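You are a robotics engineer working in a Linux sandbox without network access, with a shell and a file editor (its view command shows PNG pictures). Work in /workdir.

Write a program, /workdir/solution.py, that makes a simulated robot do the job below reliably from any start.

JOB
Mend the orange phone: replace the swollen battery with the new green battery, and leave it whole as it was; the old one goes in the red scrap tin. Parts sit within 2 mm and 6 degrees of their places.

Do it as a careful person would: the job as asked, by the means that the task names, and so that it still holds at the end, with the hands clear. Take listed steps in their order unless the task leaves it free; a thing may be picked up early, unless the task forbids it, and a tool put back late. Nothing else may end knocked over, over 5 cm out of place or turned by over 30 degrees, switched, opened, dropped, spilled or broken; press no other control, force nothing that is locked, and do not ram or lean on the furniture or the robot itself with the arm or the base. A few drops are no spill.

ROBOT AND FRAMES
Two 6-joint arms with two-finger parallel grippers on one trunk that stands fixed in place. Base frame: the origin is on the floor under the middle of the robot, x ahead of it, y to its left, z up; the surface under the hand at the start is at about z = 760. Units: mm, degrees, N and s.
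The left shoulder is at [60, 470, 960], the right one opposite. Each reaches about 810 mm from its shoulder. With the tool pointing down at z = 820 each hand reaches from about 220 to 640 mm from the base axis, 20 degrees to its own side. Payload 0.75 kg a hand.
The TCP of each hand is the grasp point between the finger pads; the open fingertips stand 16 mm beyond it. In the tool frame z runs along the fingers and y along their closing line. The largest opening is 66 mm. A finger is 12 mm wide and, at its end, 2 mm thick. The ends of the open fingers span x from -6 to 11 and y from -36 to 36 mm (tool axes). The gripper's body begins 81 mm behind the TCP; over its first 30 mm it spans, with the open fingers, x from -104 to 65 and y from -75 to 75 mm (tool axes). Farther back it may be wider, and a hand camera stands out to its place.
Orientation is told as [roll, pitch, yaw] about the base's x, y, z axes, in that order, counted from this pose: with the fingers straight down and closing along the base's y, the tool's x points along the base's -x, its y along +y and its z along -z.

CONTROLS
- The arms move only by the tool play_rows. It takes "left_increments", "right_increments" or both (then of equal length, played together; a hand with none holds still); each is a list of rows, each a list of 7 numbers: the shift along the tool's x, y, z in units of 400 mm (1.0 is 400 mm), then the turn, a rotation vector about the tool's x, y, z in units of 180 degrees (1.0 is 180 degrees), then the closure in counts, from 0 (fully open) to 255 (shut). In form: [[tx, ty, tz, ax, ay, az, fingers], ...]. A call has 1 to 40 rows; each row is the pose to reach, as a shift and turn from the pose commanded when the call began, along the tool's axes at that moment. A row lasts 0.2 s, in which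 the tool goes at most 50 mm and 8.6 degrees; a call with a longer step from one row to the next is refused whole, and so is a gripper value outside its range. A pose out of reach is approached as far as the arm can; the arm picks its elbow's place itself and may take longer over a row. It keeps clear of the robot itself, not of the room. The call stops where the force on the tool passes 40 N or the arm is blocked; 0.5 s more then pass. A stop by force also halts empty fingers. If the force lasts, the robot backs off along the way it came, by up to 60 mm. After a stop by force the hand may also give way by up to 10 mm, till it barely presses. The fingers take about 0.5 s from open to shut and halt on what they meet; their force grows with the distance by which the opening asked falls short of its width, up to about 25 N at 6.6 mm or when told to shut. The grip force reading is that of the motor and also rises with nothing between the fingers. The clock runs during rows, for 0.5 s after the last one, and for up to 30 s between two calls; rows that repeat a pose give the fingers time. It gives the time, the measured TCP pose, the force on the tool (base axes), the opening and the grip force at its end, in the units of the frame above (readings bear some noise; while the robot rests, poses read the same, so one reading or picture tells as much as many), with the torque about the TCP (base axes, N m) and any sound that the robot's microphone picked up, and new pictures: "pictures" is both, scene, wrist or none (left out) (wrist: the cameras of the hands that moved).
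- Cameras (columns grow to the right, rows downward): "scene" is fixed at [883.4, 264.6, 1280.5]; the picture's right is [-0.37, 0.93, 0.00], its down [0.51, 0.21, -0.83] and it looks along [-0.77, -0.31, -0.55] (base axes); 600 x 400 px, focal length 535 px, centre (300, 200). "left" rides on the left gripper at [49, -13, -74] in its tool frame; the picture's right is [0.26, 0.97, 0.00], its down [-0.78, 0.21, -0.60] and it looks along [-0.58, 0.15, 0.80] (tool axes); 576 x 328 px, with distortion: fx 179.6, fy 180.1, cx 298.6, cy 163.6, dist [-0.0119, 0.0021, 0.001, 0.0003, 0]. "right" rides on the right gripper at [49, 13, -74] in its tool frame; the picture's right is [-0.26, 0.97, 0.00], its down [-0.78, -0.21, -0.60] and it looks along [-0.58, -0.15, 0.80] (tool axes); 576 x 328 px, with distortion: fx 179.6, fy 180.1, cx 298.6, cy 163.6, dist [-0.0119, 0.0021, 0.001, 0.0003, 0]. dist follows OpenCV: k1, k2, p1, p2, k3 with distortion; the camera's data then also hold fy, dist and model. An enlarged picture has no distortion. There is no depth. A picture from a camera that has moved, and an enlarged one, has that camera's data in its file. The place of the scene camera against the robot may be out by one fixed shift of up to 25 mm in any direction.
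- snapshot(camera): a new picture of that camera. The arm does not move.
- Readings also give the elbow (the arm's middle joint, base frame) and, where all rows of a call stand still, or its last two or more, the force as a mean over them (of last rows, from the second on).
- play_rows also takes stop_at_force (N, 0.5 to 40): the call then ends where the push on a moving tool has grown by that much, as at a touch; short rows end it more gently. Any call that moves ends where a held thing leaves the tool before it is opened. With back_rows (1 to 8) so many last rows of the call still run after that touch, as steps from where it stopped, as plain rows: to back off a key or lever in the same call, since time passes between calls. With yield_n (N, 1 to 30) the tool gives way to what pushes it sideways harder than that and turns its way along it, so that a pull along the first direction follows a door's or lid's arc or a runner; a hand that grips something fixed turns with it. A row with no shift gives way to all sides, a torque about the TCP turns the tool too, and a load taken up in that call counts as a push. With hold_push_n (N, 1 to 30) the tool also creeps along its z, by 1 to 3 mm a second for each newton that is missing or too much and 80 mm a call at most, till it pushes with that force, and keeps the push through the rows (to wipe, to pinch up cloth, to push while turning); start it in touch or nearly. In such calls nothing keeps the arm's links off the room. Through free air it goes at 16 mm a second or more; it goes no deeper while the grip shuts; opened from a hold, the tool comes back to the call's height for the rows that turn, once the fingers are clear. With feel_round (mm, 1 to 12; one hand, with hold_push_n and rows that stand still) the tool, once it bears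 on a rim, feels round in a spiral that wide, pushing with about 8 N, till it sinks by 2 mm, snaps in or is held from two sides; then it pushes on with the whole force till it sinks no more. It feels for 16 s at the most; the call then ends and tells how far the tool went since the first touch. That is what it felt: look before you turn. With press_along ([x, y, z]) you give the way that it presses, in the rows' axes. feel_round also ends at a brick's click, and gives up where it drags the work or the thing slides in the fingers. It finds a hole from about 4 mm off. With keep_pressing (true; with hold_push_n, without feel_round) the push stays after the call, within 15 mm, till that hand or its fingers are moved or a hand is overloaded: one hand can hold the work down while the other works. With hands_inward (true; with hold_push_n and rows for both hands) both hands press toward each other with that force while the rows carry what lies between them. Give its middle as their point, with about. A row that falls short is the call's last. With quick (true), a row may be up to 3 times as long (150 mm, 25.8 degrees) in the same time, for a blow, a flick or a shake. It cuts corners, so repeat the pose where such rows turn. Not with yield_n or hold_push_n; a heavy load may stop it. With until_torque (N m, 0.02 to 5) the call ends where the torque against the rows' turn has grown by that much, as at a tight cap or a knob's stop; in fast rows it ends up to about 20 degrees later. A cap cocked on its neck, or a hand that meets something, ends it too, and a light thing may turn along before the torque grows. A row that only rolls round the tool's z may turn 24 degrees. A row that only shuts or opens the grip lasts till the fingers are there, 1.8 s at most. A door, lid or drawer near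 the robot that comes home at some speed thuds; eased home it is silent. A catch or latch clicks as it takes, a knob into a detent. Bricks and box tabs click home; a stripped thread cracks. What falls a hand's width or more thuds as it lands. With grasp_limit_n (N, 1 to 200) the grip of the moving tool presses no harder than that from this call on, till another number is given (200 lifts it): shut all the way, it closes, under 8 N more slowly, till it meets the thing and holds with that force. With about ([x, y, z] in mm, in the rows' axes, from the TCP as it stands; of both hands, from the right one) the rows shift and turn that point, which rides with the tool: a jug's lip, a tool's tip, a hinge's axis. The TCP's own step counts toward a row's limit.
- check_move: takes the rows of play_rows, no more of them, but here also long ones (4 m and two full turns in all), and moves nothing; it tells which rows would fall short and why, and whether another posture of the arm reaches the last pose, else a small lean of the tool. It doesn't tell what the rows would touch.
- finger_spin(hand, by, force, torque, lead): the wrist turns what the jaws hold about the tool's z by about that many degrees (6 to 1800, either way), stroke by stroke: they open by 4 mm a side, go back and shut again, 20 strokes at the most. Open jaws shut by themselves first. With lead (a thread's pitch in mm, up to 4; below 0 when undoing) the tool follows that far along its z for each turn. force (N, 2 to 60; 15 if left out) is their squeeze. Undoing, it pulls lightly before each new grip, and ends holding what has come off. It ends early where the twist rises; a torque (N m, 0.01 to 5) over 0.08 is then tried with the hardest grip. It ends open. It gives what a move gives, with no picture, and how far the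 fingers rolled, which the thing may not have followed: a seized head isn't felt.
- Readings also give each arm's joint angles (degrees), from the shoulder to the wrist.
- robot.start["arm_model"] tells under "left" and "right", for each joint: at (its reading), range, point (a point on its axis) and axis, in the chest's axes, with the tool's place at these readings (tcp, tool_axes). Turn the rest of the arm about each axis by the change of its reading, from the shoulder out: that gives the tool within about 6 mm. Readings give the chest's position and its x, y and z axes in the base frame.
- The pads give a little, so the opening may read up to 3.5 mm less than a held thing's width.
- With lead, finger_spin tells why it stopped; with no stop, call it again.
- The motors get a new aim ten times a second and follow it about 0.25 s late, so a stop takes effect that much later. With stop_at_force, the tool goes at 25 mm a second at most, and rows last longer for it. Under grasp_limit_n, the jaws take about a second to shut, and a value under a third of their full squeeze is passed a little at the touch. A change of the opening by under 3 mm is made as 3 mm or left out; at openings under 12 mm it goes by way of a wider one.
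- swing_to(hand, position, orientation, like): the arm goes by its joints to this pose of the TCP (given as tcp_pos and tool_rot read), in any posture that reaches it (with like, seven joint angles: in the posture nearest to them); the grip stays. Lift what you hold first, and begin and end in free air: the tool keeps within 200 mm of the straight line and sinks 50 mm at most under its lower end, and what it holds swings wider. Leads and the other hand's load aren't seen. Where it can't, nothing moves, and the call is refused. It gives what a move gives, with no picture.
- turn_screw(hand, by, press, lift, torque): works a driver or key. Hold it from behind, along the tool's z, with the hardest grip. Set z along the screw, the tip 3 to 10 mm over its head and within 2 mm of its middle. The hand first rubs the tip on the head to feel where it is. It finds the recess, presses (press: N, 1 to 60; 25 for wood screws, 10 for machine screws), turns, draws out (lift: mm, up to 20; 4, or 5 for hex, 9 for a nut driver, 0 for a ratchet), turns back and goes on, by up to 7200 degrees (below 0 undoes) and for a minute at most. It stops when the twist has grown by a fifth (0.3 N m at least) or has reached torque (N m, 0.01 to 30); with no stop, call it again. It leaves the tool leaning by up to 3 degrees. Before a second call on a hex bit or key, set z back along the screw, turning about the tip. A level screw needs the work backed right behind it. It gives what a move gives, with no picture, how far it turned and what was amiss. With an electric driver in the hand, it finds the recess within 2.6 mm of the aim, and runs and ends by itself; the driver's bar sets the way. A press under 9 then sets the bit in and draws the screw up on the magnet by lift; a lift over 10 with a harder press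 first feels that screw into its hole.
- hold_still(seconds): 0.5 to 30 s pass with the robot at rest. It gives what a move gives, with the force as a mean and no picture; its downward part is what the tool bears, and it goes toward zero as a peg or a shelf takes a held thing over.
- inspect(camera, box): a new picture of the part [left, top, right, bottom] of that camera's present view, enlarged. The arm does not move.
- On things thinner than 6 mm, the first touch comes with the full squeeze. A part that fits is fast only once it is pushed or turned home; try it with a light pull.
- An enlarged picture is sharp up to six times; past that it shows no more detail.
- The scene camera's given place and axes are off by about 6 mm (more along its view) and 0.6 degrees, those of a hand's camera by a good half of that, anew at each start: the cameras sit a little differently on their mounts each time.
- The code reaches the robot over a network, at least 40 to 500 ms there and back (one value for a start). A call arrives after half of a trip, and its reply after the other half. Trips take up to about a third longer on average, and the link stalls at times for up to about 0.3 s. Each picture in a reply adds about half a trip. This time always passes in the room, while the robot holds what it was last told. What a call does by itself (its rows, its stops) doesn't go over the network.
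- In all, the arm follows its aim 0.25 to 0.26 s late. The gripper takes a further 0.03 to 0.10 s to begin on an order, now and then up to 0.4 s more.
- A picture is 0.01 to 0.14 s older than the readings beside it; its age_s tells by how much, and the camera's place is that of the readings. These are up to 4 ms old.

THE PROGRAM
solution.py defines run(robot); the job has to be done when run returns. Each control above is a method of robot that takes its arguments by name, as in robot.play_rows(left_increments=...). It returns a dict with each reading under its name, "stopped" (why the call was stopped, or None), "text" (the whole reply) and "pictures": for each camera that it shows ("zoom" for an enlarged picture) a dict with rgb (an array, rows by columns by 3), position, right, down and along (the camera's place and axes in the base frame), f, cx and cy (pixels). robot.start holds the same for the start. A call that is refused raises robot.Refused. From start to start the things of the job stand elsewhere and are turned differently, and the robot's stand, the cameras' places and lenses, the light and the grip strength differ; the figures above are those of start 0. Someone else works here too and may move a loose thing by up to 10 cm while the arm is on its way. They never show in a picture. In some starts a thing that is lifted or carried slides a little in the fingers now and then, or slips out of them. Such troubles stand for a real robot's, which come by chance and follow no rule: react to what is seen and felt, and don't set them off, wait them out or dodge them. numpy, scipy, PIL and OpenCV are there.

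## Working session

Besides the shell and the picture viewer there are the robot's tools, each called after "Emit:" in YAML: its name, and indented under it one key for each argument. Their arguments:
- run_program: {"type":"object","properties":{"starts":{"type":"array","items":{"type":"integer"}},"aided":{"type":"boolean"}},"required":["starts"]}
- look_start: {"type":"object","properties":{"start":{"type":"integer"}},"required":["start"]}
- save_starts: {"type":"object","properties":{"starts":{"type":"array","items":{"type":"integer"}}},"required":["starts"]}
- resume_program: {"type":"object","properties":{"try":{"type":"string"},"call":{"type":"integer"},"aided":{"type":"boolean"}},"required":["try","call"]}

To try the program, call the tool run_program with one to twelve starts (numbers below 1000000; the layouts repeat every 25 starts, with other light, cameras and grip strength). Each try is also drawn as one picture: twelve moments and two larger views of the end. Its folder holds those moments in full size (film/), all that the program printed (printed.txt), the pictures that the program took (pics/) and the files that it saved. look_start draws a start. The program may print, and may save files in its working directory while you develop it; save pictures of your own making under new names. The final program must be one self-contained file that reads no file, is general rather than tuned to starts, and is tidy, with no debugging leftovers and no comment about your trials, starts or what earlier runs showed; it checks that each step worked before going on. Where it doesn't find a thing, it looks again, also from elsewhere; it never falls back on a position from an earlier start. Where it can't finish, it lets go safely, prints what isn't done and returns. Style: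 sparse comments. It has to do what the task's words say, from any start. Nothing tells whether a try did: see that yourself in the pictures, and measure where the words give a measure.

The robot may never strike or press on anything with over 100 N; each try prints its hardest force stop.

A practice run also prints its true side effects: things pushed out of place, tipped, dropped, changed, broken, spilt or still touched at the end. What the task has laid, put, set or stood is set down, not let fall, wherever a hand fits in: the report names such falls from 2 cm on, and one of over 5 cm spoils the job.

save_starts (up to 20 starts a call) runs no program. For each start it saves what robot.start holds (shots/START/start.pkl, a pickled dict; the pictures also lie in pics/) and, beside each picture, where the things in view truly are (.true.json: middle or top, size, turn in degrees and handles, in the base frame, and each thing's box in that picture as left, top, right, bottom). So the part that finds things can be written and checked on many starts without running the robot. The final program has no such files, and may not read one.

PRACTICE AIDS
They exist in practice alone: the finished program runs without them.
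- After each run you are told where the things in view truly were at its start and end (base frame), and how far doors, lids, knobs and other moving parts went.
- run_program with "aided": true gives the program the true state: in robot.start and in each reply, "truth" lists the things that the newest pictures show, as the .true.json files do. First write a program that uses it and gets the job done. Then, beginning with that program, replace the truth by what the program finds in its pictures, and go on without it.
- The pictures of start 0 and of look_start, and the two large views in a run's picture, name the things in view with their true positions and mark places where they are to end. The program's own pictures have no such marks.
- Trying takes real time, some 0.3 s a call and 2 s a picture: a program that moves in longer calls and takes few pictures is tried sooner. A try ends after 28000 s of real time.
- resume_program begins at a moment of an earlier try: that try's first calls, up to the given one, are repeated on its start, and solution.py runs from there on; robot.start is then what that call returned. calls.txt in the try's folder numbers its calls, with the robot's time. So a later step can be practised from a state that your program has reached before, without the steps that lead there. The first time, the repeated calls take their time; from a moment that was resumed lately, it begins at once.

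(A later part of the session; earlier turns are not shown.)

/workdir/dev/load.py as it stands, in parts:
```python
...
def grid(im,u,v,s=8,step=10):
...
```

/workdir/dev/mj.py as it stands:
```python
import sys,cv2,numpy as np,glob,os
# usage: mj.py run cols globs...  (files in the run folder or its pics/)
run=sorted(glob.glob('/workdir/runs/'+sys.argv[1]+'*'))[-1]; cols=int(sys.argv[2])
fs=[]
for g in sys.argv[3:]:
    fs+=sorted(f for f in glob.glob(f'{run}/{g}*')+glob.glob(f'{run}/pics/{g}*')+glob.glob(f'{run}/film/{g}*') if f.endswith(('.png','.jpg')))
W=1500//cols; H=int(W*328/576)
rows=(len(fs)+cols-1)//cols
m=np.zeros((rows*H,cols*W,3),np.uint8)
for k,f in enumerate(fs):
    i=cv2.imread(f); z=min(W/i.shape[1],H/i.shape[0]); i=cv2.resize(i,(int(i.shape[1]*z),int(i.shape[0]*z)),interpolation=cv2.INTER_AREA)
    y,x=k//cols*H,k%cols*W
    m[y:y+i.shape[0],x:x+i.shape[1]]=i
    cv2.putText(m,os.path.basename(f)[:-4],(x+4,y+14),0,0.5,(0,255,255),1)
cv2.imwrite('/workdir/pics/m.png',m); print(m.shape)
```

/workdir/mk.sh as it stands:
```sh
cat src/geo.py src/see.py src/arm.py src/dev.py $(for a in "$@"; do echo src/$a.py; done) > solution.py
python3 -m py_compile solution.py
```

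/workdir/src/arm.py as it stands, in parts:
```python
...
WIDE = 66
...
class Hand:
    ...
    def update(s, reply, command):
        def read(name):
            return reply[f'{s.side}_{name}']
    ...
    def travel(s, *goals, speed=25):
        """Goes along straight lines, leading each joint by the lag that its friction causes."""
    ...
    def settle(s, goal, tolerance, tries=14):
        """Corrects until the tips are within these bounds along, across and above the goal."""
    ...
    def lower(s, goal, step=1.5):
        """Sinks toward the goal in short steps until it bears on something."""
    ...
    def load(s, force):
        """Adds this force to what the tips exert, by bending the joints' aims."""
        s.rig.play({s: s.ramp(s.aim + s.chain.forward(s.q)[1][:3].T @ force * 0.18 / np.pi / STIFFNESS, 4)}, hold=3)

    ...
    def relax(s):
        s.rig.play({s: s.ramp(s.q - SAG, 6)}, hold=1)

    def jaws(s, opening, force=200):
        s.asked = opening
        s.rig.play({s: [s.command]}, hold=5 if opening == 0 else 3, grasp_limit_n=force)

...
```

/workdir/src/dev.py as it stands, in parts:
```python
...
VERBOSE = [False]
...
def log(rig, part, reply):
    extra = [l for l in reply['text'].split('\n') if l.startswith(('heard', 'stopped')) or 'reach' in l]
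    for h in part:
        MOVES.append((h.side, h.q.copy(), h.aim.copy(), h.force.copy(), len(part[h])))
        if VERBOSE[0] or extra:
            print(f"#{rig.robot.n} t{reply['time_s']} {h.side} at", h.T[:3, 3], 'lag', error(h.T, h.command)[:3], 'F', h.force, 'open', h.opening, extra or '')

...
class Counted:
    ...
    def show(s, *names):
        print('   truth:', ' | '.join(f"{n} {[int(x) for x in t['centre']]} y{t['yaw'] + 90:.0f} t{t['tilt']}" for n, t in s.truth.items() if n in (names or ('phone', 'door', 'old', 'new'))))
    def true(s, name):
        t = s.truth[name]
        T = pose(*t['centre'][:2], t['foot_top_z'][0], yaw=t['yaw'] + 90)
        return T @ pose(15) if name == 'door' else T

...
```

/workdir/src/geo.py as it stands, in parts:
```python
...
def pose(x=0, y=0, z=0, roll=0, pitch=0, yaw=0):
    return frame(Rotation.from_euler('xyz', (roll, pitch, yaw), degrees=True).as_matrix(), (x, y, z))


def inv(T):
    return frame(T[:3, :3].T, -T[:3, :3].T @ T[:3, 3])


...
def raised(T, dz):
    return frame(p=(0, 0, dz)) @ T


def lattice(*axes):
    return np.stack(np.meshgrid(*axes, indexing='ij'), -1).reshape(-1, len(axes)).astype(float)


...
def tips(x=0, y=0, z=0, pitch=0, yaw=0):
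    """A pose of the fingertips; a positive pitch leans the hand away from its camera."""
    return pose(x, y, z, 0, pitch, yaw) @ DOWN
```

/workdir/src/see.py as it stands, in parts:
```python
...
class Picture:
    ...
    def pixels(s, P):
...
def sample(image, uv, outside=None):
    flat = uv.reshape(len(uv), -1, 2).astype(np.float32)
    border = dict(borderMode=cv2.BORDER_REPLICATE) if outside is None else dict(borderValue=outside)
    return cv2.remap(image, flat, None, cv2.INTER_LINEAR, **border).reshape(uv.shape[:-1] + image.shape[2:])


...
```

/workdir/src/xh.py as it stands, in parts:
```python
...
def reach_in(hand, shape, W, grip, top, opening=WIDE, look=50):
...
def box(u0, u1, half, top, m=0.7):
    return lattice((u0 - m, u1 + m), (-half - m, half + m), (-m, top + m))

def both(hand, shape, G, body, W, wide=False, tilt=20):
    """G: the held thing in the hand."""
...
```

Emit:
resume_program:
  try: "028_start0"
  call: 217
  aided: true

```text
start 0: the program ran to its end; ended at 310 s after 7 calls; force stops 1, the hardest at 43 N; side effects: none; picture: runs/029_start0/film.png
truly, at the start (base frame, mm): orange phone middle [422.0, 54.0, 767.0], turned -109.0 degrees; new green battery middle [419.0, -75.0, 779.0], turned -59.0 degrees; orange battery door middle [408.0, 59.0, 772.0], turned -109.0 degrees; red scrap tin top [437.0, 191.0, 764.0], turned -97.0 degrees; battery rest middle [419.0, -75.0, 768.0], turned -59.0 degrees; red scrap tin middle [437.0, 191.0, 771.0], turned -97.0 degrees; star screwdriver middle [612.0, -102.0, 765.0], turned 1.0 degrees; flat screwdriver middle [612.0, -74.0, 765.0], turned 4.0 degrees; cross-head screwdriver middle [612.0, -130.0, 765.0], turned -2.0 degrees
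truly, at the end (base frame, mm): orange phone middle [331.0, 17.0, 767.0], turned -179.0 degrees; orange battery door middle [331.0, 33.0, 772.0], turned -178.0 degrees; swollen battery middle [440.0, 193.0, 767.0], turned 178.0 degrees; red scrap tin top [437.0, 190.0, 764.0], turned -97.0 degrees; battery rest middle [419.0, -75.0, 768.0], turned -59.0 degrees; red scrap tin middle [437.0, 190.0, 771.0], turned -97.0 degrees; cleaning brush middle [620.0, -195.0, 768.0], turned 0.0 degrees; flat screwdriver middle [612.0, -74.0, 765.0], turned 4.0 degrees; cross-head screwdriver middle [612.0, -130.0, 765.0], turned -2.0 degrees; plastic pry tool middle [610.0, -35.0, 762.0], turned 2.0 degrees; star screwdriver middle [612.0, -102.0, 765.0], turned 1.0 degrees; small steel dish middle [650.0, -275.0, 774.0], turned -90.0 degrees; black test lead middle [660.0, -382.0, 765.0]; scrap tray middle [610.0, 210.0, 775.0], turned -87.0 degrees; red test lead plug middle [595.0, -506.0, 797.0], turned -90.0 degrees; loudspeaker middle [720.0, -230.0, 762.0], turned -90.0 degrees
{'name': 'orange battery door', 'centre': [331.0, 32.0, 772.0], 'size': [50.0, 82.0, 5.0], 'yaw': -178.0, 'tilt': 0, 'foot_top_z': [769.0, 774.0]}
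{'name': 'orange phone', 'centre': [331.0, 17.0, 767.0], 'size': [48.0, 112.0, 14.0], 'yaw': -179.0, 'tilt': 0, 'foot_top_z': [760.0, 774.0]}
time_s: 301.4
left_tcp_pos: [334.4, 43.0, 787.6]
left_tool_rot: [-2.0, 4.7, 86.9]
left_ft_force: [0.4, -1.3, 4.1]
left_mean force: [1.05, -1.43, 38.18]
left_torque: [0.13, 0.04, -0.04]
left_opening: 0.0
left_finger_force: 0.0
left_joint angles: [56.8, 40.2, 0.0, 83.0, 1.5, 51.8, 142.8]
left_elbow: [191.0, 270.0, 1151.1]
right_tcp_pos: [384.2, -258.4, 918.9]
right_tool_rot: [0.7, -0.3, -0.1]
right_ft_force: [-0.3, -0.5, 0.4]
right_mean force: [3.18, 1.96, -0.89]
right_torque: [-0.01, 0.02, -0.01]
right_opening: 43.9
right_finger_force: 0.0
right_joint angles: [33.0, 10.5, 0.0, 104.3, 0.5, 64.7, 32.8]
right_elbow: [155.0, -409.3, 1244.0]
left joints allow a turn about the tool's z of: [310.0, -30.0]
chest position: [-0.3, 0.0, 959.9]
chest axes: [[1.0, 0.0, 0.0001], [0.0, 1.0, 0.0], [-0.0001, 0.0, 1.0]]
stops so far: 1, the hardest at 43 N
stopped in row 5 (left hand): the force on the tool passed its limit at 43 N (the readings are from after the stop); the commanded pose is now the measured one
taken
   #204 left shut tip in thing [  -0.2   -1.1   41.7    0.1   11.4 -179.7] share 0.96
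   truth: phone [331, 17, 767] y-89 t0 | new [331, 27, 769] y-88 t0 | door [331, 33, 772] y-88 t0 | old [440, 193, 767] y268 t0
{'name': 'orange battery door', 'centre': [331.0, 33.0, 772.0], 'size': [50.0, 82.0, 5.0], 'yaw': -178.0, 'tilt': 0, 'foot_top_z': [769.0, 774.0]}
{'name': 'orange phone', 'centre': [331.0, 17.0, 767.0], 'size': [48.0, 112.0, 14.0], 'yaw': -179.0, 'tilt': 0, 'foot_top_z': [760.0, 774.0]}
```

```bash
cd /workdir && ls runs/029_start0/pics; python3 dev/mj.py 029 2 2 fit; cat > src/x5.py <<'E'

def run(robot):
    robot, (rig, W, WR, D) = load(robot, '027', 'doorin'); L, R = rig.hands
    L.asked = 0
    for h in rig.hands: h.update(robot.start, None)
    L.travel(raised(L.T, 40), speed=5)
    W = reach_in(L, 'shut', W, tips(-3, 0, 11, 12, 180), 14, 62, 40)
    L.jaws(0)
    VERBOSE[0] = True
    L.travel(raised(L.T, 10), speed=3); robot.snapshot(camera='scene'); robot.show()
E
sh mk.sh xh x5
```

```text
265_left.json
265_left.png
266_zoom.json
266_zoom.png
267_zoom.json
267_zoom.png
268_zoom.json
268_zoom.png
(1281, 1500, 3)
```

View /workdir/pics/m.png

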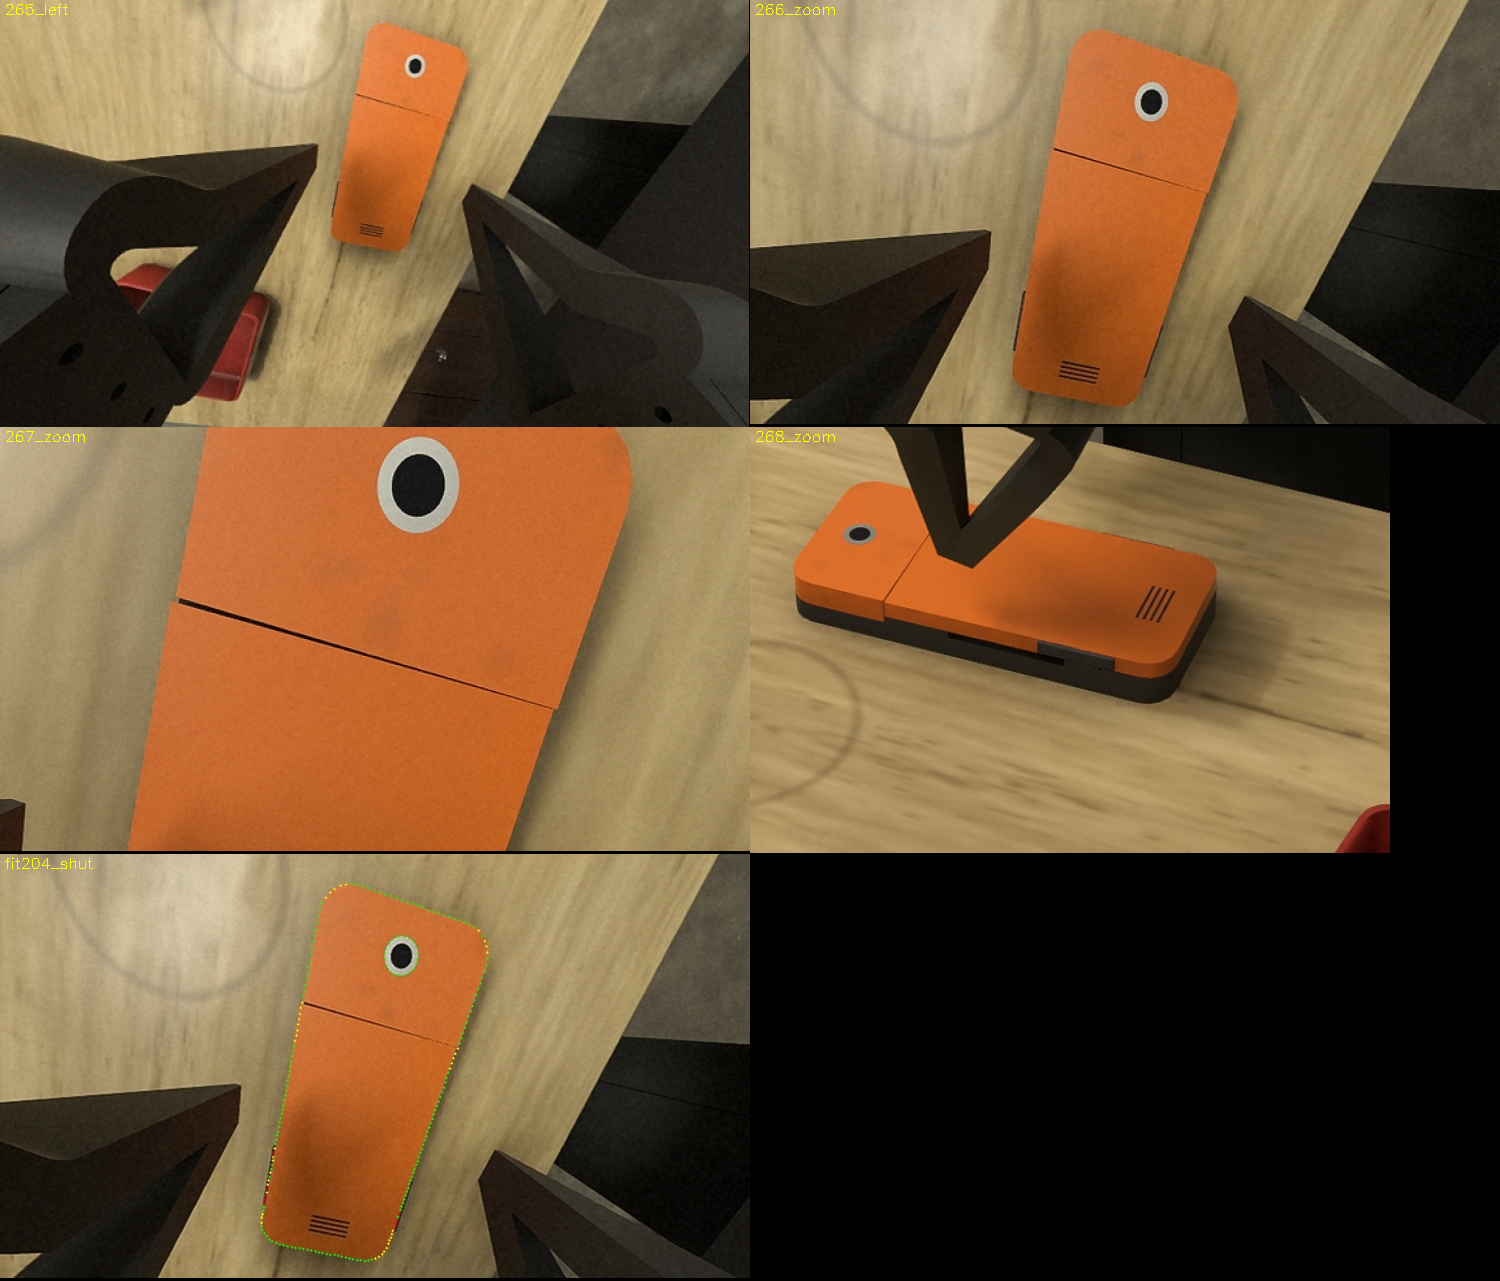

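Emit:
resume_program:
  try: "028_start0"
  call: 217
  aided: true

```text
start 0: the program ran to its end; ended at 319 s after 14 calls; force stops 1, the hardest at 43 N; side effects: rp cover is still touched; picture: runs/030_start0/film.png
truly, at the start (base frame, mm): orange phone middle [422.0, 54.0, 767.0], turned -109.0 degrees; new green battery middle [419.0, -75.0, 779.0], turned -59.0 degrees; orange battery door middle [408.0, 59.0, 772.0], turned -109.0 degrees; red scrap tin top [437.0, 191.0, 764.0], turned -97.0 degrees; battery rest middle [419.0, -75.0, 768.0], turned -59.0 degrees; red scrap tin middle [437.0, 191.0, 771.0], turned -97.0 degrees; star screwdriver middle [612.0, -102.0, 765.0], turned 1.0 degrees; flat screwdriver middle [612.0, -74.0, 765.0], turned 4.0 degrees; cross-head screwdriver middle [612.0, -130.0, 765.0], turned -2.0 degrees
truly, at the end (base frame, mm): orange phone middle [332.0, 18.0, 778.0], turned -178.0 degrees; orange battery door middle [331.0, 33.0, 783.0], turned -178.0 degrees; swollen battery middle [440.0, 193.0, 767.0], turned 178.0 degrees; red scrap tin top [437.0, 190.0, 764.0], turned -97.0 degrees; battery rest middle [419.0, -75.0, 768.0], turned -59.0 degrees; red scrap tin middle [437.0, 190.0, 771.0], turned -97.0 degrees; cleaning brush middle [620.0, -195.0, 768.0], turned 0.0 degrees; flat screwdriver middle [612.0, -74.0, 765.0], turned 4.0 degrees; plastic pry tool middle [610.0, -35.0, 762.0], turned 2.0 degrees; cross-head screwdriver middle [612.0, -130.0, 765.0], turned -2.0 degrees; star screwdriver middle [612.0, -102.0, 765.0], turned 1.0 degrees; small steel dish middle [650.0, -275.0, 774.0], turned -90.0 degrees; scrap tray middle [610.0, 210.0, 775.0], turned -87.0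 degrees; black test lead middle [660.0, -382.0, 765.0]; red test lead plug middle [595.0, -506.0, 797.0], turned -90.0 degrees; loudspeaker middle [720.0, -230.0, 762.0], turned -90.0 degrees
   #202 left shut tip in thing [  -4.4    0.5   51.8    0.2   11.5 -179.6] share 1.0
   left settled 2 [-1.3 -0.2 -0.4] [-0.2 -0.  -0.3] F [ 0.5 -0.2 -0.5]
   #206 left shut tip in thing [ -2.8   2.1  20.1  -0.1  12.1 179.8] share 0.93
   left settled 3 [-1.   0.8  0.3] [ 0.1  0.2 -0.1] F [-0.6  0.9 -0.4]
   #210 left shut tip in thing [  -2.6   -0.8   11.3    0.2   11.9 -180. ] share 0.9
#212 t318.3 left at [331.4  20.2 780. ] lag [ -4.4   4.9 -13.8] F [ 0.9 -1.5 -3. ] open 47.1 
   truth: phone [332, 18, 778] y-88 t0 | new [331, 27, 769] y-88 t0 | door [331, 33, 783] y-88 t0 | old [440, 193, 767] y268 t0
```

```bash
cd /workdir && python3 - <<'E'
s=open('src/dev.py').read()
s=s.replace("extra = [l for l in reply['text'].split('\\n') if l.startswith(('heard', 'stopped')) or 'reach' in l]","extra = [l for l in reply['text'].split('\\n') if not l.startswith(('left', 'right', 'time_s', 'chest', 'stops so'))]")
open('src/dev.py','w').write(s)
E
cat > src/x5.py <<'E'

def run(robot):
    robot, (rig, W, WR, D) = load(robot, '027', 'doorin'); L, R = rig.hands
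    def z():
        r = robot.snapshot(camera='left'); print('     ', r['text'][:100], robot.truth['door']['foot_top_z'], robot.truth['door']['centre'], robot.truth['door']['tilt'], robot.truth['phone']['centre'])
    z()
    W = reach_in(L, 'shut', W, tips(-26, 0, 11.5, 12, 180), 14, 62, 40)
    L.jaws(0); z()
    VERBOSE[0] = True
    T0 = L.T
    L.travel(raised(L.T, 5), speed=3); z()
    L.lower(raised(T0, -4)); z()
    for k in range(6):
        L.load(np.array([0, 0, -2.5])); z()
    L.relax(); z()
E
sh mk.sh xh x5
```

```text
(no output)
```

Emit:
resume_program:
  try: "027_start0"
  call: 199
  aided: true

```text
start 0: the program ran to its end; ended at 305 s after 32 calls; force stops 0; side effects: rp cover is still touched; picture: runs/031_start0/film.png
truly, at the start (base frame, mm): orange phone middle [422.0, 54.0, 767.0], turned -109.0 degrees; new green battery middle [419.0, -75.0, 779.0], turned -59.0 degrees; orange battery door middle [408.0, 59.0, 772.0], turned -109.0 degrees; red scrap tin top [437.0, 191.0, 764.0], turned -97.0 degrees; battery rest middle [419.0, -75.0, 768.0], turned -59.0 degrees; red scrap tin middle [437.0, 191.0, 771.0], turned -97.0 degrees; star screwdriver middle [612.0, -102.0, 765.0], turned 1.0 degrees; flat screwdriver middle [612.0, -74.0, 765.0], turned 4.0 degrees; cross-head screwdriver middle [612.0, -130.0, 765.0], turned -2.0 degrees
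truly, at the end (base frame, mm): orange phone middle [332.0, 16.0, 767.0], turned -179.0 degrees; orange battery door middle [332.0, 31.0, 772.0], turned -178.0 degrees; swollen battery middle [440.0, 193.0, 767.0], turned 178.0 degrees; red scrap tin top [437.0, 190.0, 764.0], turned -97.0 degrees; battery rest middle [419.0, -75.0, 768.0], turned -59.0 degrees; red scrap tin middle [437.0, 190.0, 771.0], turned -97.0 degrees; cleaning brush middle [620.0, -195.0, 768.0], turned 0.0 degrees; flat screwdriver middle [612.0, -74.0, 765.0], turned 4.0 degrees; cross-head screwdriver middle [612.0, -130.0, 765.0], turned -2.0 degrees; plastic pry tool middle [610.0, -35.0, 762.0], turned 2.0 degrees; star screwdriver middle [612.0, -102.0, 765.0], turned 1.0 degrees; small steel dish middle [650.0, -275.0, 774.0], turned -90.0 degrees; scrap tray middle [610.0, 210.0, 775.0], turned -87.0 degrees; black test lead middle [660.0, -382.0, 765.0]; red test lead plug middle [595.0, -506.0, 797.0], turned -90.0 degrees; loudspeaker middle [720.0, -230.0, 762.0], turned -90.0 degrees
      taken [769.0, 774.0] [330.0, 34.0, 772.0] 0 [331.0, 18.0, 767.0]
   #202 left shut tip in thing [ -22.9    4.2   54.     1.    11.  -179.6] share 1.0
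   left settled 1 [ 1.1  1.5 -0.4] [0.2 0.4 0.2] F [-0.6  1.1  1. ]
   #205 left shut tip in thing [-28.5   0.7  19.1   0.3  12.1 180. ] share 0.88
   left settled 2 [-0.6 -0.3 -0.6] [ 0.3 -0.3 -0.1] F [ 0.7 -0.1 -0.9]
   #208 left shut tip in thing [-25.2   0.   11.2  -0.3  11.7 179.8] share 0.86
      taken [769.0, 774.0] [330.0, 33.0, 772.0] 0 [331.0, 18.0, 767.0]
#211 t283.6 left at [328.7  43.5 774. ] lag [ -5.7   4.8 -14.8] F [-0.3 -0.8 -3.3] open 48.9 
      taken [774.0, 779.0] [330.0, 34.0, 777.0] 0 [330.0, 18.0, 772.0]
#213 t285.4 left at [329.6  44.2 772.3] lag [-0.9 -0.5  0.1] F [-0.9 -0.1 -0.5] open 48.9 
#214 t286.4 left at [329.6  43.3 772.2] lag [-0.8 -0.7  3.5] F [-0.4  0.1  1.2] open 48.9 
#215 t287.4 left at [329.1  43.6 769. ] lag [-1.3 -0.4  1.9] F [-1.8  2.7  0.6] open 48.9 
#216 t288.5 left at [329.5  43.1 768.9] lag [-1.4 -0.4  4.3] F [-2.2  3.7  4.6] open 48.9 
   left lowered 4 [ 0.1 -0.1  3.9  0.1  0.2  0.2] F [-2.2  3.7  4.6]
      taken [769.0, 774.0] [330.0, 33.0, 772.0] 0 [331.0, 18.0, 767.0]
#218 t290.7 left at [330.1  41.9 768.8] lag [ 0.4 -3.6  7.6] F [-1.3  2.3  6.2] open 48.9 
      taken [769.0, 774.0] [331.0, 32.0, 772.0] 0 [331.0, 17.0, 767.0]
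#220 t292.9 left at [330.2  41.9 768.8] lag [ 1.9 -5.7 11. ] F [-1.8  2.5 10.6] open 48.9 
      taken [769.0, 774.0] [331.0, 32.0, 772.0] 0 [331.0, 17.0, 767.0]
#222 t295.2 left at [330.3  41.8 768.8] lag [ 3.3 -7.9 14.3] F [-2.4  3.7 15.6] open 48.9 
      taken [769.0, 774.0] [331.0, 32.0, 772.0] 0 [332.0, 17.0, 767.0]
#224 t297.5 left at [330.4  41.7 768.8] lag [  4.7 -10.1  17.7] F [-2.9  3.9 18. ] open 48.9 
      taken [769.0, 774.0] [331.0, 32.0, 772.0] 0 [332.0, 17.0, 767.0]
#226 t299.7 left at [330.5  41.6 768.7] lag [  6.2 -12.3  20.9] F [-1.6  2.7 19.4] open 48.9 
      taken [769.0, 774.0] [331.0, 32.0, 772.0] 0 [332.0, 16.0, 767.0]
#228 t302.0 left at [330.6  41.5 768.7] lag [  7.7 -14.6  24.2] F [-1.1  1.9 20.1] open 48.9 
      taken [769.0, 774.0] [331.0, 32.0, 772.0] 0 [332.0, 16.0, 767.0]
#230 t304.6 left at [330.7  40.8 768.7] lag [-1.3  1.3 -4.9] F [-0.2 -0.3 -0.9] open 48.9 
      taken [769.0, 775.0] [332.0, 31.0, 772.0] 0 [332.0, 16.0, 767.0]
```

```bash
cd /workdir && cat > src/x5.py <<'E'

def run(robot):
    robot, (rig, W, WR, D, G) = load(robot, '027', 'doorover'); L, R = rig.hands
    def z():
        r = robot.snapshot(camera='left'); print('     ', robot.truth['door']['foot_top_z'], robot.truth['door']['centre'], robot.truth['door']['tilt'], robot.truth['phone']['centre'])
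    body = box(-56, 25.8, 24, 5)
    L.update(robot.start, L.command)
    G, W = both(L, 'door', G, body, W, tilt=1)
    seat = pose(-2.5, 1.5, 9, yaw=0)
    L.settle(raised(W @ seat @ inv(G), 5), (0.4, 0.4, 1))
    G, W = both(L, 'door', G, body, W, tilt=1)
    VERBOSE[0] = True
    L.lower(raised(W @ seat @ inv(G), -3), 1.2)
    G, W = both(L, 'door', G, body, W, tilt=1); z()
    VERBOSE[0] = False
    L.relax(); L.jaws(62); L.travel(raised(L.T, 12))
    G, W = both(L, 'door', inv(L.T) @ W @ seat, body, W, tilt=1); z()
    L.travel(raised(L.T, 12)); L.jaws(0, 5)
    P = W @ tips(-20, 0, 15, 12, 180)
    L.travel(raised(P, 10)); L.settle(raised(P, 5), (2, 2, 2))
    VERBOSE[0] = True
    rig.heard = ''
    L.lower(raised(P, -5))
    for k in range(7):
        if 'snap' in rig.heard: break
        L.load(np.array([0, 0, -2.5]))
    VERBOSE[0] = False
    L.relax(); L.travel(raised(L.T, 10)); L.jaws(WIDE); L.travel(W @ tips(2, 0, 25, 12, 180))
    G, W = both(L, 'door', inv(L.T) @ W @ seat, body, W, tilt=1); z()
E
sh mk.sh xh x5
```

```text
(no output)
```

Emit:
resume_program:
  try: "027_start0"
  call: 180
  aided: true

```text
start 0: the program ran to its end; ended at 299 s after 40 calls; force stops 0; side effects: none; picture: runs/032_start0/film.png
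truly, at the start (base frame, mm): orange phone middle [422.0, 54.0, 767.0], turned -109.0 degrees; new green battery middle [419.0, -75.0, 779.0], turned -59.0 degrees; orange battery door middle [408.0, 59.0, 772.0], turned -109.0 degrees; red scrap tin top [437.0, 191.0, 764.0], turned -97.0 degrees; battery rest middle [419.0, -75.0, 768.0], turned -59.0 degrees; red scrap tin middle [437.0, 191.0, 771.0], turned -97.0 degrees; star screwdriver middle [612.0, -102.0, 765.0], turned 1.0 degrees; flat screwdriver middle [612.0, -74.0, 765.0], turned 4.0 degrees; cross-head screwdriver middle [612.0, -130.0, 765.0], turned -2.0 degrees
truly, at the end (base frame, mm): orange phone middle [332.0, 15.0, 767.0], turned -178.0 degrees; orange battery door middle [335.0, 33.0, 771.0], turned -178.0 degrees; swollen battery middle [440.0, 193.0, 767.0], turned 178.0 degrees; red scrap tin top [437.0, 190.0, 764.0], turned -97.0 degrees; battery rest middle [419.0, -75.0, 768.0], turned -59.0 degrees; red scrap tin middle [437.0, 190.0, 771.0], turned -97.0 degrees; flat screwdriver middle [612.0, -74.0, 765.0], turned 4.0 degrees; cleaning brush middle [620.0, -195.0, 768.0], turned 0.0 degrees; plastic pry tool middle [610.0, -35.0, 762.0], turned 2.0 degrees; cross-head screwdriver middle [612.0, -130.0, 765.0], turned -2.0 degrees; star screwdriver middle [612.0, -102.0, 765.0], turned 1.0 degrees; small steel dish middle [650.0, -275.0, 774.0], turned -90.0 degrees; black test lead middle [660.0, -382.0, 765.0]; scrap tray middle [610.0, 210.0, 775.0], turned -87.0 degrees; red test lead plug middle [595.0, -506.0, 797.0], turned -90.0 degrees; loudspeaker middle [720.0, -230.0, 762.0], turned -90.0 degrees
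3.7  15.2 774.3] lag [ 1.  -2.9  4.9] F [0.5 0.7 1.3] open 47.1 
#187 t251.0 left at [333.8  15.1 773.5] lag [ 1.4 -3.7  5.5] F [ 0.2 -0.4  1.4] open 47.1 
#188 t252.0 left at [334.3  15.3 771.9] lag [ 2.6 -4.   5.2] F [ 1.  -1.9  0.5] open 47.1 
#189 t253.0 left at [333.6  16.3 768.8] lag [ 3.8 -3.   5. ] F [0.  1.3 4. ] open 47.1 
#190 t254.0 left at [333.6  16.3 768.8] lag [ 3.2 -1.2  5.8] F [-2.7  4.7  5.4] open 47.1 
   left lowered 5 [ 0.4  0.5  1.4 -0.1 -0.1  0.1] F [-2.7  4.7  5.4]
   #191 left open tip in thing [  -0.2    2.4   10.9    0.4   12.4 -179.9] share 0.88
   held door tip in it [   3.1   -0.     2.6    0.4   12.1 -180. ] 0.94 in phone [-3.2  2.4  8.3 -0.  -0.3  0.1]
      [769.0, 774.0] [333.0, 35.0, 772.0] 0 [332.0, 16.0, 767.0]
   #196 left open tip in thing [  3.2   3.7  23.9   0.6  12.5 179.8] share 0.83
   held door tip in it [  6.4   0.5  15.7   0.5  11.8 179.9] 0.89 in phone [-3.   3.1  8.2 -0.1 -0.7 -0.1]
      [769.0, 774.0] [334.0, 34.0, 771.0] 0 [332.0, 16.0, 767.0]
   left settled 2 [-0.  -0.3  1.9] [-0.1 -0.1  0.3] F [-1.4  0.9  0.7]
#203 t273.0 left at [331.3  36.1 776.6] lag [ 0.  -0.2  1.2] F [-2.4  3.7  0.9] open 0.0 
#204 t274.0 left at [331.4  34.8 774.6] lag [-1.2 -1.2  1.8] F [-0.8  0.7  0.7] open 0.0 
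#205 t275.1 left at [333.5  35.6 773.9] lag [ 1.6 -4.2  6. ] F [0.  0.2 1.9] open 0.0 
#206 t276.1 left at [333.2  36.2 772.3] lag [ 3.5 -4.1  6.4] F [-0.6  1.6  4. ] open 0.0 
#207 t277.1 left at [333.2  36.2 772.2] lag [ 3.7 -3.4  7.7] F [-2.   1.7  5.7] open 0.0 
   left lowered 5 [ 0.5  0.1  3.8 -0.1  0.   0.1] F [-2.   1.7  5.7]
#208 t278.9 left at [333.4  36.  772.1] lag [ 5.2 -5.7 11. ] F [-0.2  1.   8.6] open 0.0 
#209 t280.7 left at [333.5  35.8 772. ] lag [ 6.6 -8.  14.4] F [ 0.4  0.2 15.1] open 0.0 
#210 t282.6 left at [333.5  35.9 772. ] lag [  7.8 -10.   17.8] F [ 0.8 -0.8 12.8] open 0.0 
#211 t284.4 left at [333.5  35.9 772. ] lag [  9.2 -12.1  21.2] F [ 1.3 -1.2 18.1] open 0.0 
#212 t286.2 left at [333.4  36.  772. ] lag [ 10.4 -14.2  24.5] F [ 1.8 -1.2 17.7] open 0.0 
#213 t288.0 left at [333.4  36.  772. ] lag [ 11.8 -16.3  27.8] F [ 1.   0.4 19.9] open 0.0 
#214 t289.8 left at [333.5  36.  772. ] lag [ 13.3 -18.5  31.2] F [ 0.5 -0.5 23.1] open 0.0 
   #219 left open tip in thing [   3.    -1.5   24.     0.2   12.1 -180. ] share 0.9
   held door tip in it [  6.2  -5.3  15.8  -1.8  10.6 179.4] 0.88 in phone [-2.8  3.2  7.9 -2.  -1.5  0.3]
      [768.0, 775.0] [335.0, 33.0, 771.0] 2 [332.0, 15.0, 767.0]
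```

```bash
cd /workdir
cat > dev/lib.py <<'E'
import pickle, json, glob, sys, os
G = {'__name__': 'lib'}
for f in os.environ.get('SRC', 'geo see').split():
    exec(compile(open(f'/workdir/src/{f}.py').read(), f'/workdir/src/{f}.py', 'exec'), globals())
np.set_printoptions(suppress=True, precision=1, linewidth=200)
NAMES = {'orange phone': 'phone', 'orange battery door': 'door', 'swollen battery': 'old', 'new green battery': 'new', 'red scrap tin': 'tin', 'battery rest': 'rest'}
def start(s):
    return pickle.load(open(f'/workdir/shots/{s}/start.pkl', 'rb'))
def truths(s):
    T = json.load(open(f'/workdir/shots/{s}/pics/000_scene.true.json'))
    T = T if isinstance(T, list) else T.get('truth', T.get('things'))
    return {NAMES[t['name']]: pose(*t['centre'][:2], t['foot_top_z'][0], yaw=t['yaw'] + 90) for t in T if t['name'] in NAMES and 'centre' in t}
def sheet(ims, cols, name='m'):
    H = max(i.shape[0] for i in ims); W = max(i.shape[1] for i in ims)
    m = np.zeros((-(-len(ims) // cols) * H, cols * W, 3), np.uint8)
    for k, i in enumerate(ims):
        m[k // cols * H:, k % cols * W:][:i.shape[0], :i.shape[1]] = i if i.ndim == 3 else i[..., None]
    cv2.imwrite(f'/workdir/pics/{name}.png', m[..., ::-1])
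def loadpic(path):
    p = json.load(open(path + '.json')); p['rgb'] = cv2.imread(path + '.png')[..., ::-1].copy()
    return p
E
cat > /tmp/r.py <<'E'
exec(open('/workdir/dev/lib.py').read())
ims=[]
for s in range(25):
    pic=Picture(start(s)['pictures']['scene'])
    xs,ys=np.arange(150,680,2.5),np.arange(-350,450,2.5)
    P=np.c_[lattice(xs,ys),np.full(len(xs)*len(ys),760)].reshape(len(xs),len(ys),3)
    im=sample(pic.rgb,pic.pixels(P),outside=0).astype(np.uint8)
    cv2.putText(im,str(s),(4,14),0,0.5,(0,255,255),1); ims.append(im)
sheet(ims,5)
E
python3 /tmp/r.py
```

```text
(no output)
```

View /workdir/pics/m.png

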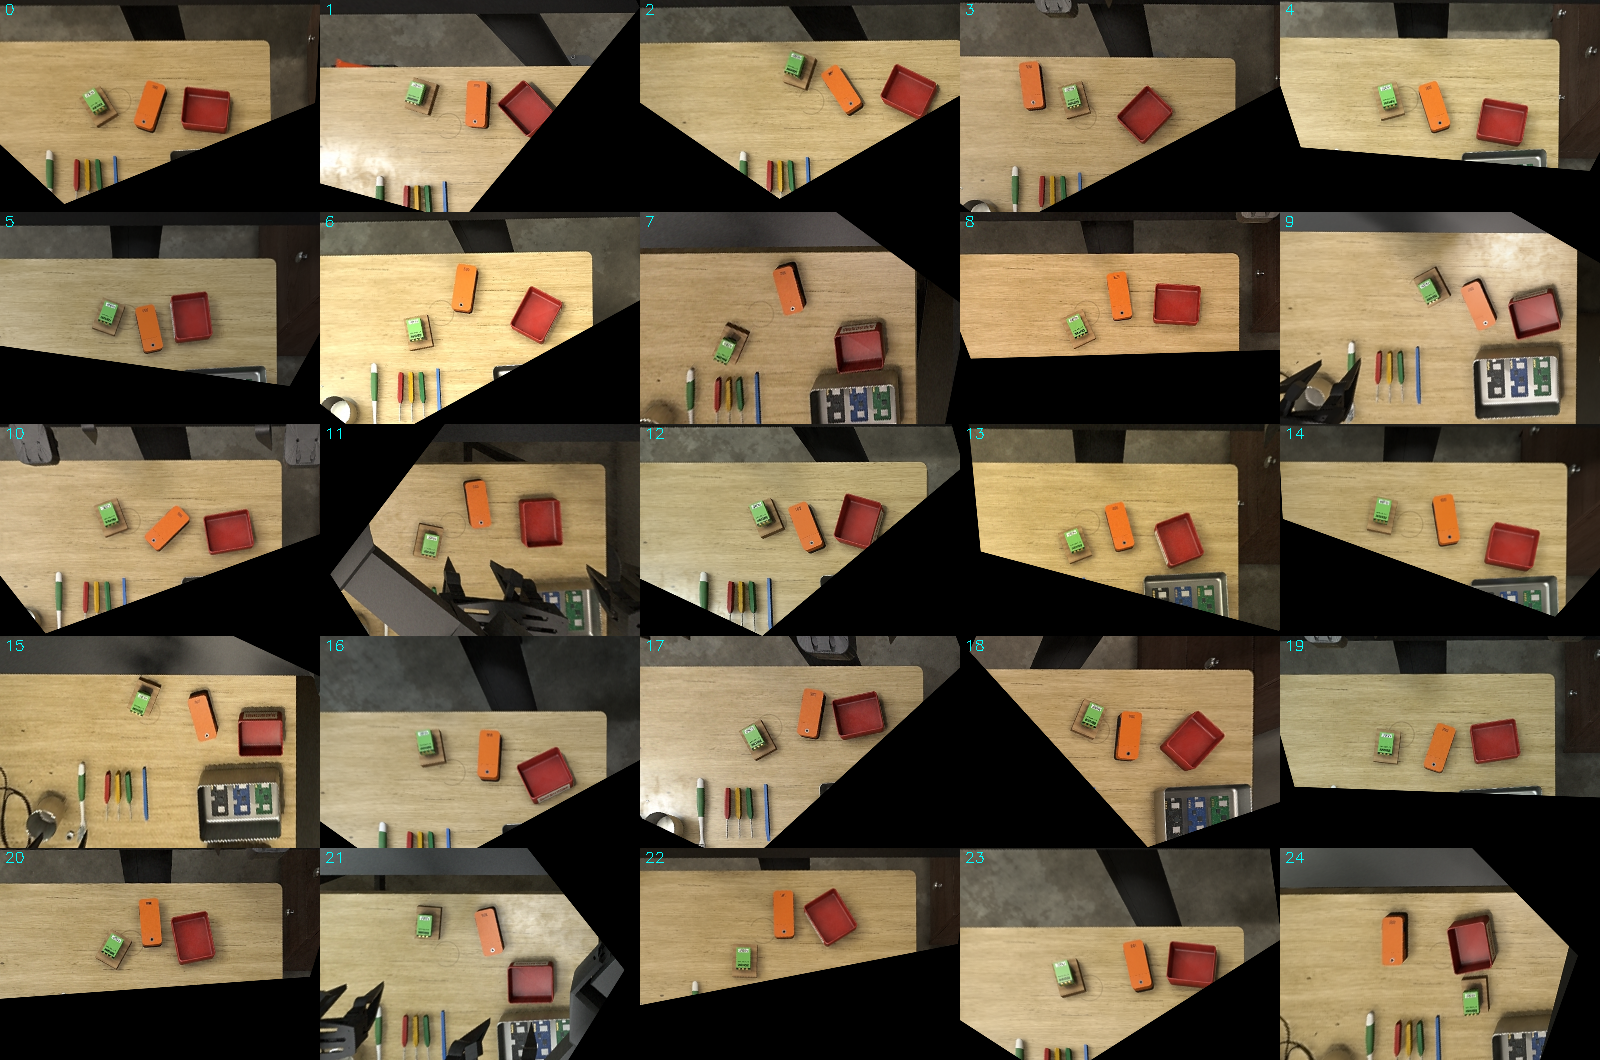

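Emit:
save_starts:
  starts: [25,26,27,28,29,30,31,32,33,34,35,36,37,38,39,40,41,42,43,44]

```text
shots/25: start.pkl, pics/000_scene.true.json, pics/000_right.true.json, pics/000_left.true.json
shots/26: start.pkl, pics/000_scene.true.json, pics/000_right.true.json, pics/000_left.true.json
shots/27: start.pkl, pics/000_scene.true.json, pics/000_right.true.json, pics/000_left.true.json
shots/28: start.pkl, pics/000_scene.true.json, pics/000_right.true.json, pics/000_left.true.json
shots/29: start.pkl, pics/000_scene.true.json, pics/000_right.true.json, pics/000_left.true.json
shots/30: start.pkl, pics/000_scene.true.json, pics/000_right.true.json, pics/000_left.true.json
shots/31: start.pkl, pics/000_scene.true.json, pics/000_right.true.json, pics/000_left.true.json
shots/32: start.pkl, pics/000_scene.true.json, pics/000_right.true.json, pics/000_left.true.json
shots/33: start.pkl, pics/000_scene.true.json, pics/000_right.true.json, pics/000_left.true.json
shots/34: start.pkl, pics/000_scene.true.json, pics/000_right.true.json, pics/000_left.true.json
shots/35: start.pkl, pics/000_scene.true.json, pics/000_right.true.json, pics/000_left.true.json
shots/36: start.pkl, pics/000_scene.true.json, pics/000_right.true.json, pics/000_left.true.json
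shots/37: start.pkl, pics/000_scene.true.json, pics/000_right.true.json, pics/000_left.true.json
shots/38: start.pkl, pics/000_scene.true.json, pics/000_right.true.json, pics/000_left.true.json
shots/39: start.pkl, pics/000_scene.true.json, pics/000_right.true.json, pics/000_left.true.json
shots/40: start.pkl, pics/000_scene.true.json, pics/000_right.true.json, pics/000_left.true.json
shots/41: start.pkl, pics/000_scene.true.json, pics/000_right.true.json, pics/000_left.true.json
shots/42: start.pkl, pics/000_scene.true.json, pics/000_right.true.json, pics/000_left.true.json
shots/43: start.pkl, pics/000_scene.true.json, pics/000_right.true.json, pics/000_left.true.json
shots/44: start.pkl, pics/000_scene.true.json, pics/000_right.true.json, pics/000_left.true.json
```

```bash
cd /workdir && cat > /tmp/r.py <<'E'
exec(open('/workdir/dev/lib.py').read())
import matplotlib; matplotlib.use('Agg'); import matplotlib.pyplot as plt
fig,ax=plt.subplots(1,2,figsize=(15,7))
rng=np.random.default_rng(0)
for s in range(45):
  for cam in ('scene','left','right'):
    pic=Picture(start(s)['pictures'][cam]); tr=truths(s)
    xs,ys=np.arange(250,540,2.),np.arange(-220,380,2.)
    P=np.c_[lattice(xs,ys),np.full(len(xs)*len(ys),768)].reshape(len(xs),len(ys),3)
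    im=sample(cv2.GaussianBlur(pic.rgb,(0,0),0.8),pic.pixels(P),outside=0).reshape(-1,3)
    im=im[im.sum(1)>20]; im=im[rng.choice(len(im),1500)]
    r,g,b=im.T; t=r+g+b+30
    ax[0].scatter((r-g)/t,(g-b)/t,c=np.clip(im/255,0,1),s=2)
    ax[1].scatter((r-g)/t,t,c=np.clip(im/255,0,1),s=2)
for a in ax: a.grid()
plt.tight_layout(); plt.savefig('pics/m.png')
E
python3 /tmp/r.py
```

```text
Traceback (most recent call last):
  File "/tmp/r.py", line 2, in <module>
    import matplotlib; matplotlib.use('Agg'); import matplotlib.pyplot as plt
    ^^^^^^^^^^^^^^^^^
ModuleNotFoundError: No module named 'matplotlib'
```

View /workdir/pics/m.png

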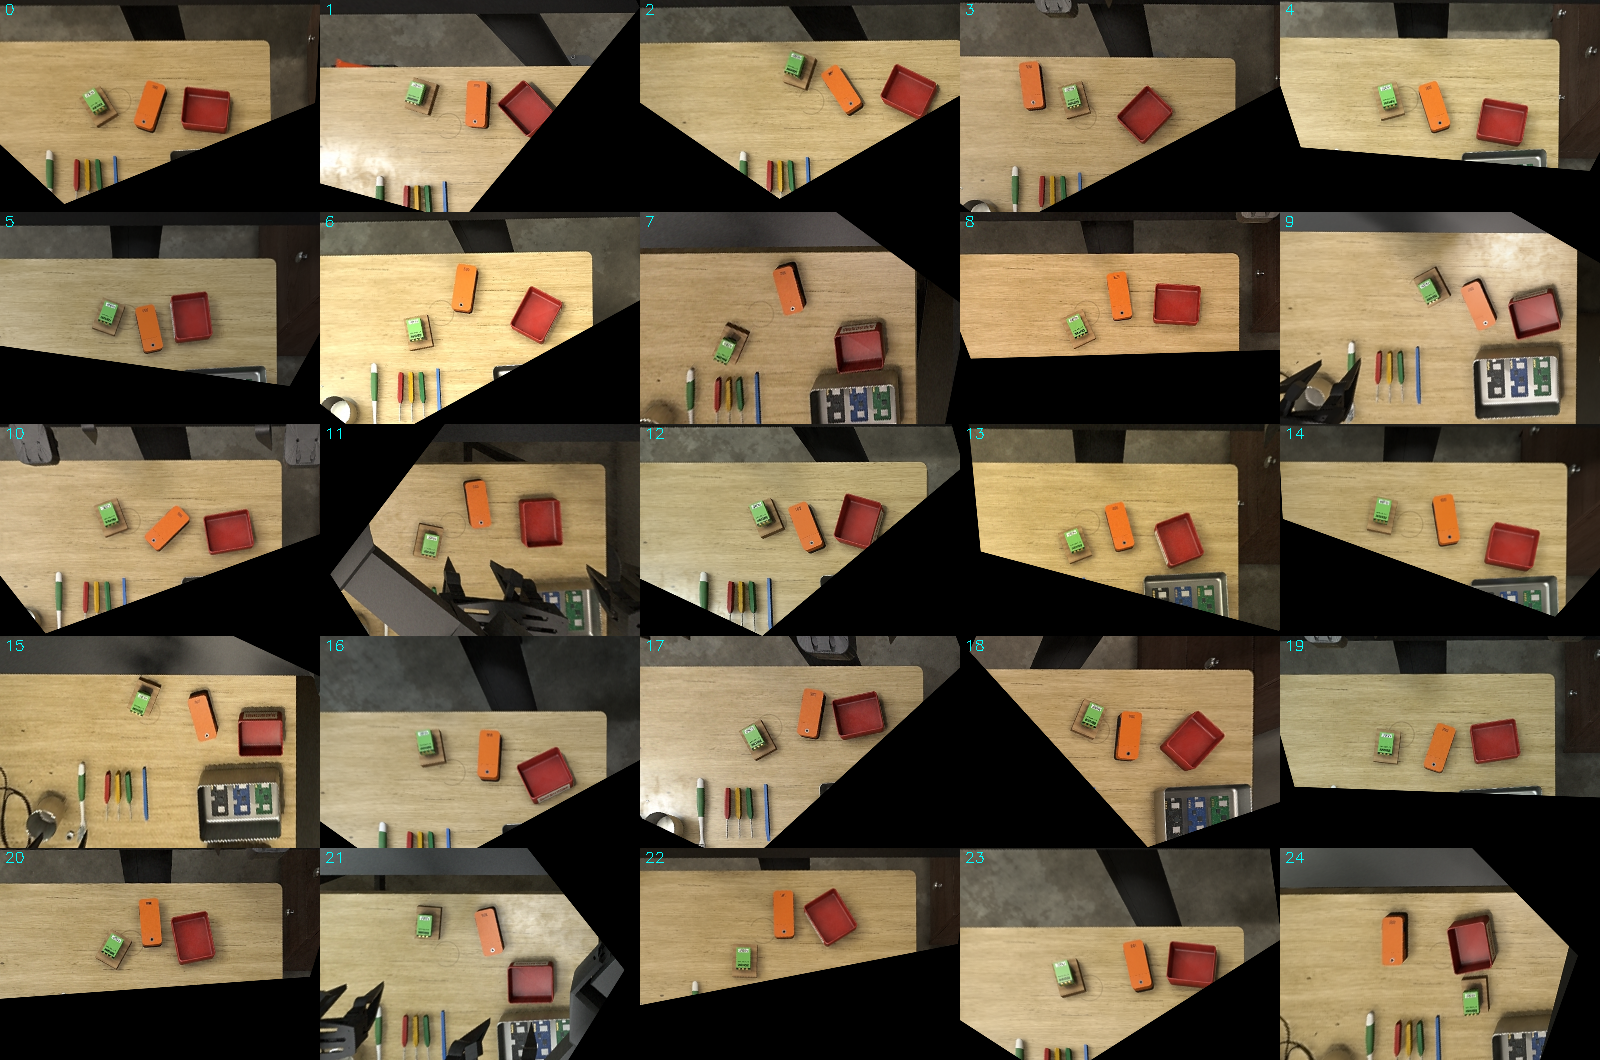

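```bash
cd /workdir && cat > /tmp/r.py <<'E'
exec(open('/workdir/dev/lib.py').read())
A=np.full((560,700,3),255,np.uint8);B=A.copy()
for im in (A,B):
    for x in np.arange(-.3,.7,.1):
        X=int((x+.35)*700); cv2.line(im,(X,0),(X,560),(200,200,255)); cv2.putText(im,f'{x:.1f}',(X,555),0,.4,(0,0,0))
for y in np.arange(-.1,.4,.1):
    Y=int(560-(y+.15)*1000); cv2.line(A,(0,Y),(700,Y),(200,200,255)); cv2.putText(A,f'{y:.1f}',(0,Y),0,.4,(0,0,0))
for y in range(0,800,100):
    Y=int(560-y*.7); cv2.line(B,(0,Y),(700,Y),(200,200,255)); cv2.putText(B,f'{y}',(0,Y),0,.4,(0,0,0))
rng=np.random.default_rng(0)
for s in range(45):
  for cam in ('scene','left','right'):
    pic=Picture(start(s)['pictures'][cam])
    xs,ys=np.arange(300,540,2.),np.arange(-220,320,2.)
    P=np.c_[lattice(xs,ys),np.full(len(xs)*len(ys),768)].reshape(len(xs),len(ys),3)
    im=sample(cv2.GaussianBlur(pic.rgb,(0,0),0.8),pic.pixels(P),outside=0).reshape(-1,3)
    im=im[im.sum(1)>20]; im=im[rng.choice(len(im),3000)]
    r,g,b=im.T; t=r+g+b+30
    X=np.clip((((r-g)/t+.35)*700).astype(int),0,699)
    A[np.clip((560-((g-b)/t+.15)*1000).astype(int),0,559),X]=im
    B[np.clip((560-t*.7).astype(int),0,559),X]=im
sheet([A,B],2)
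E
python3 /tmp/r.py
```

```text
(no output)
```

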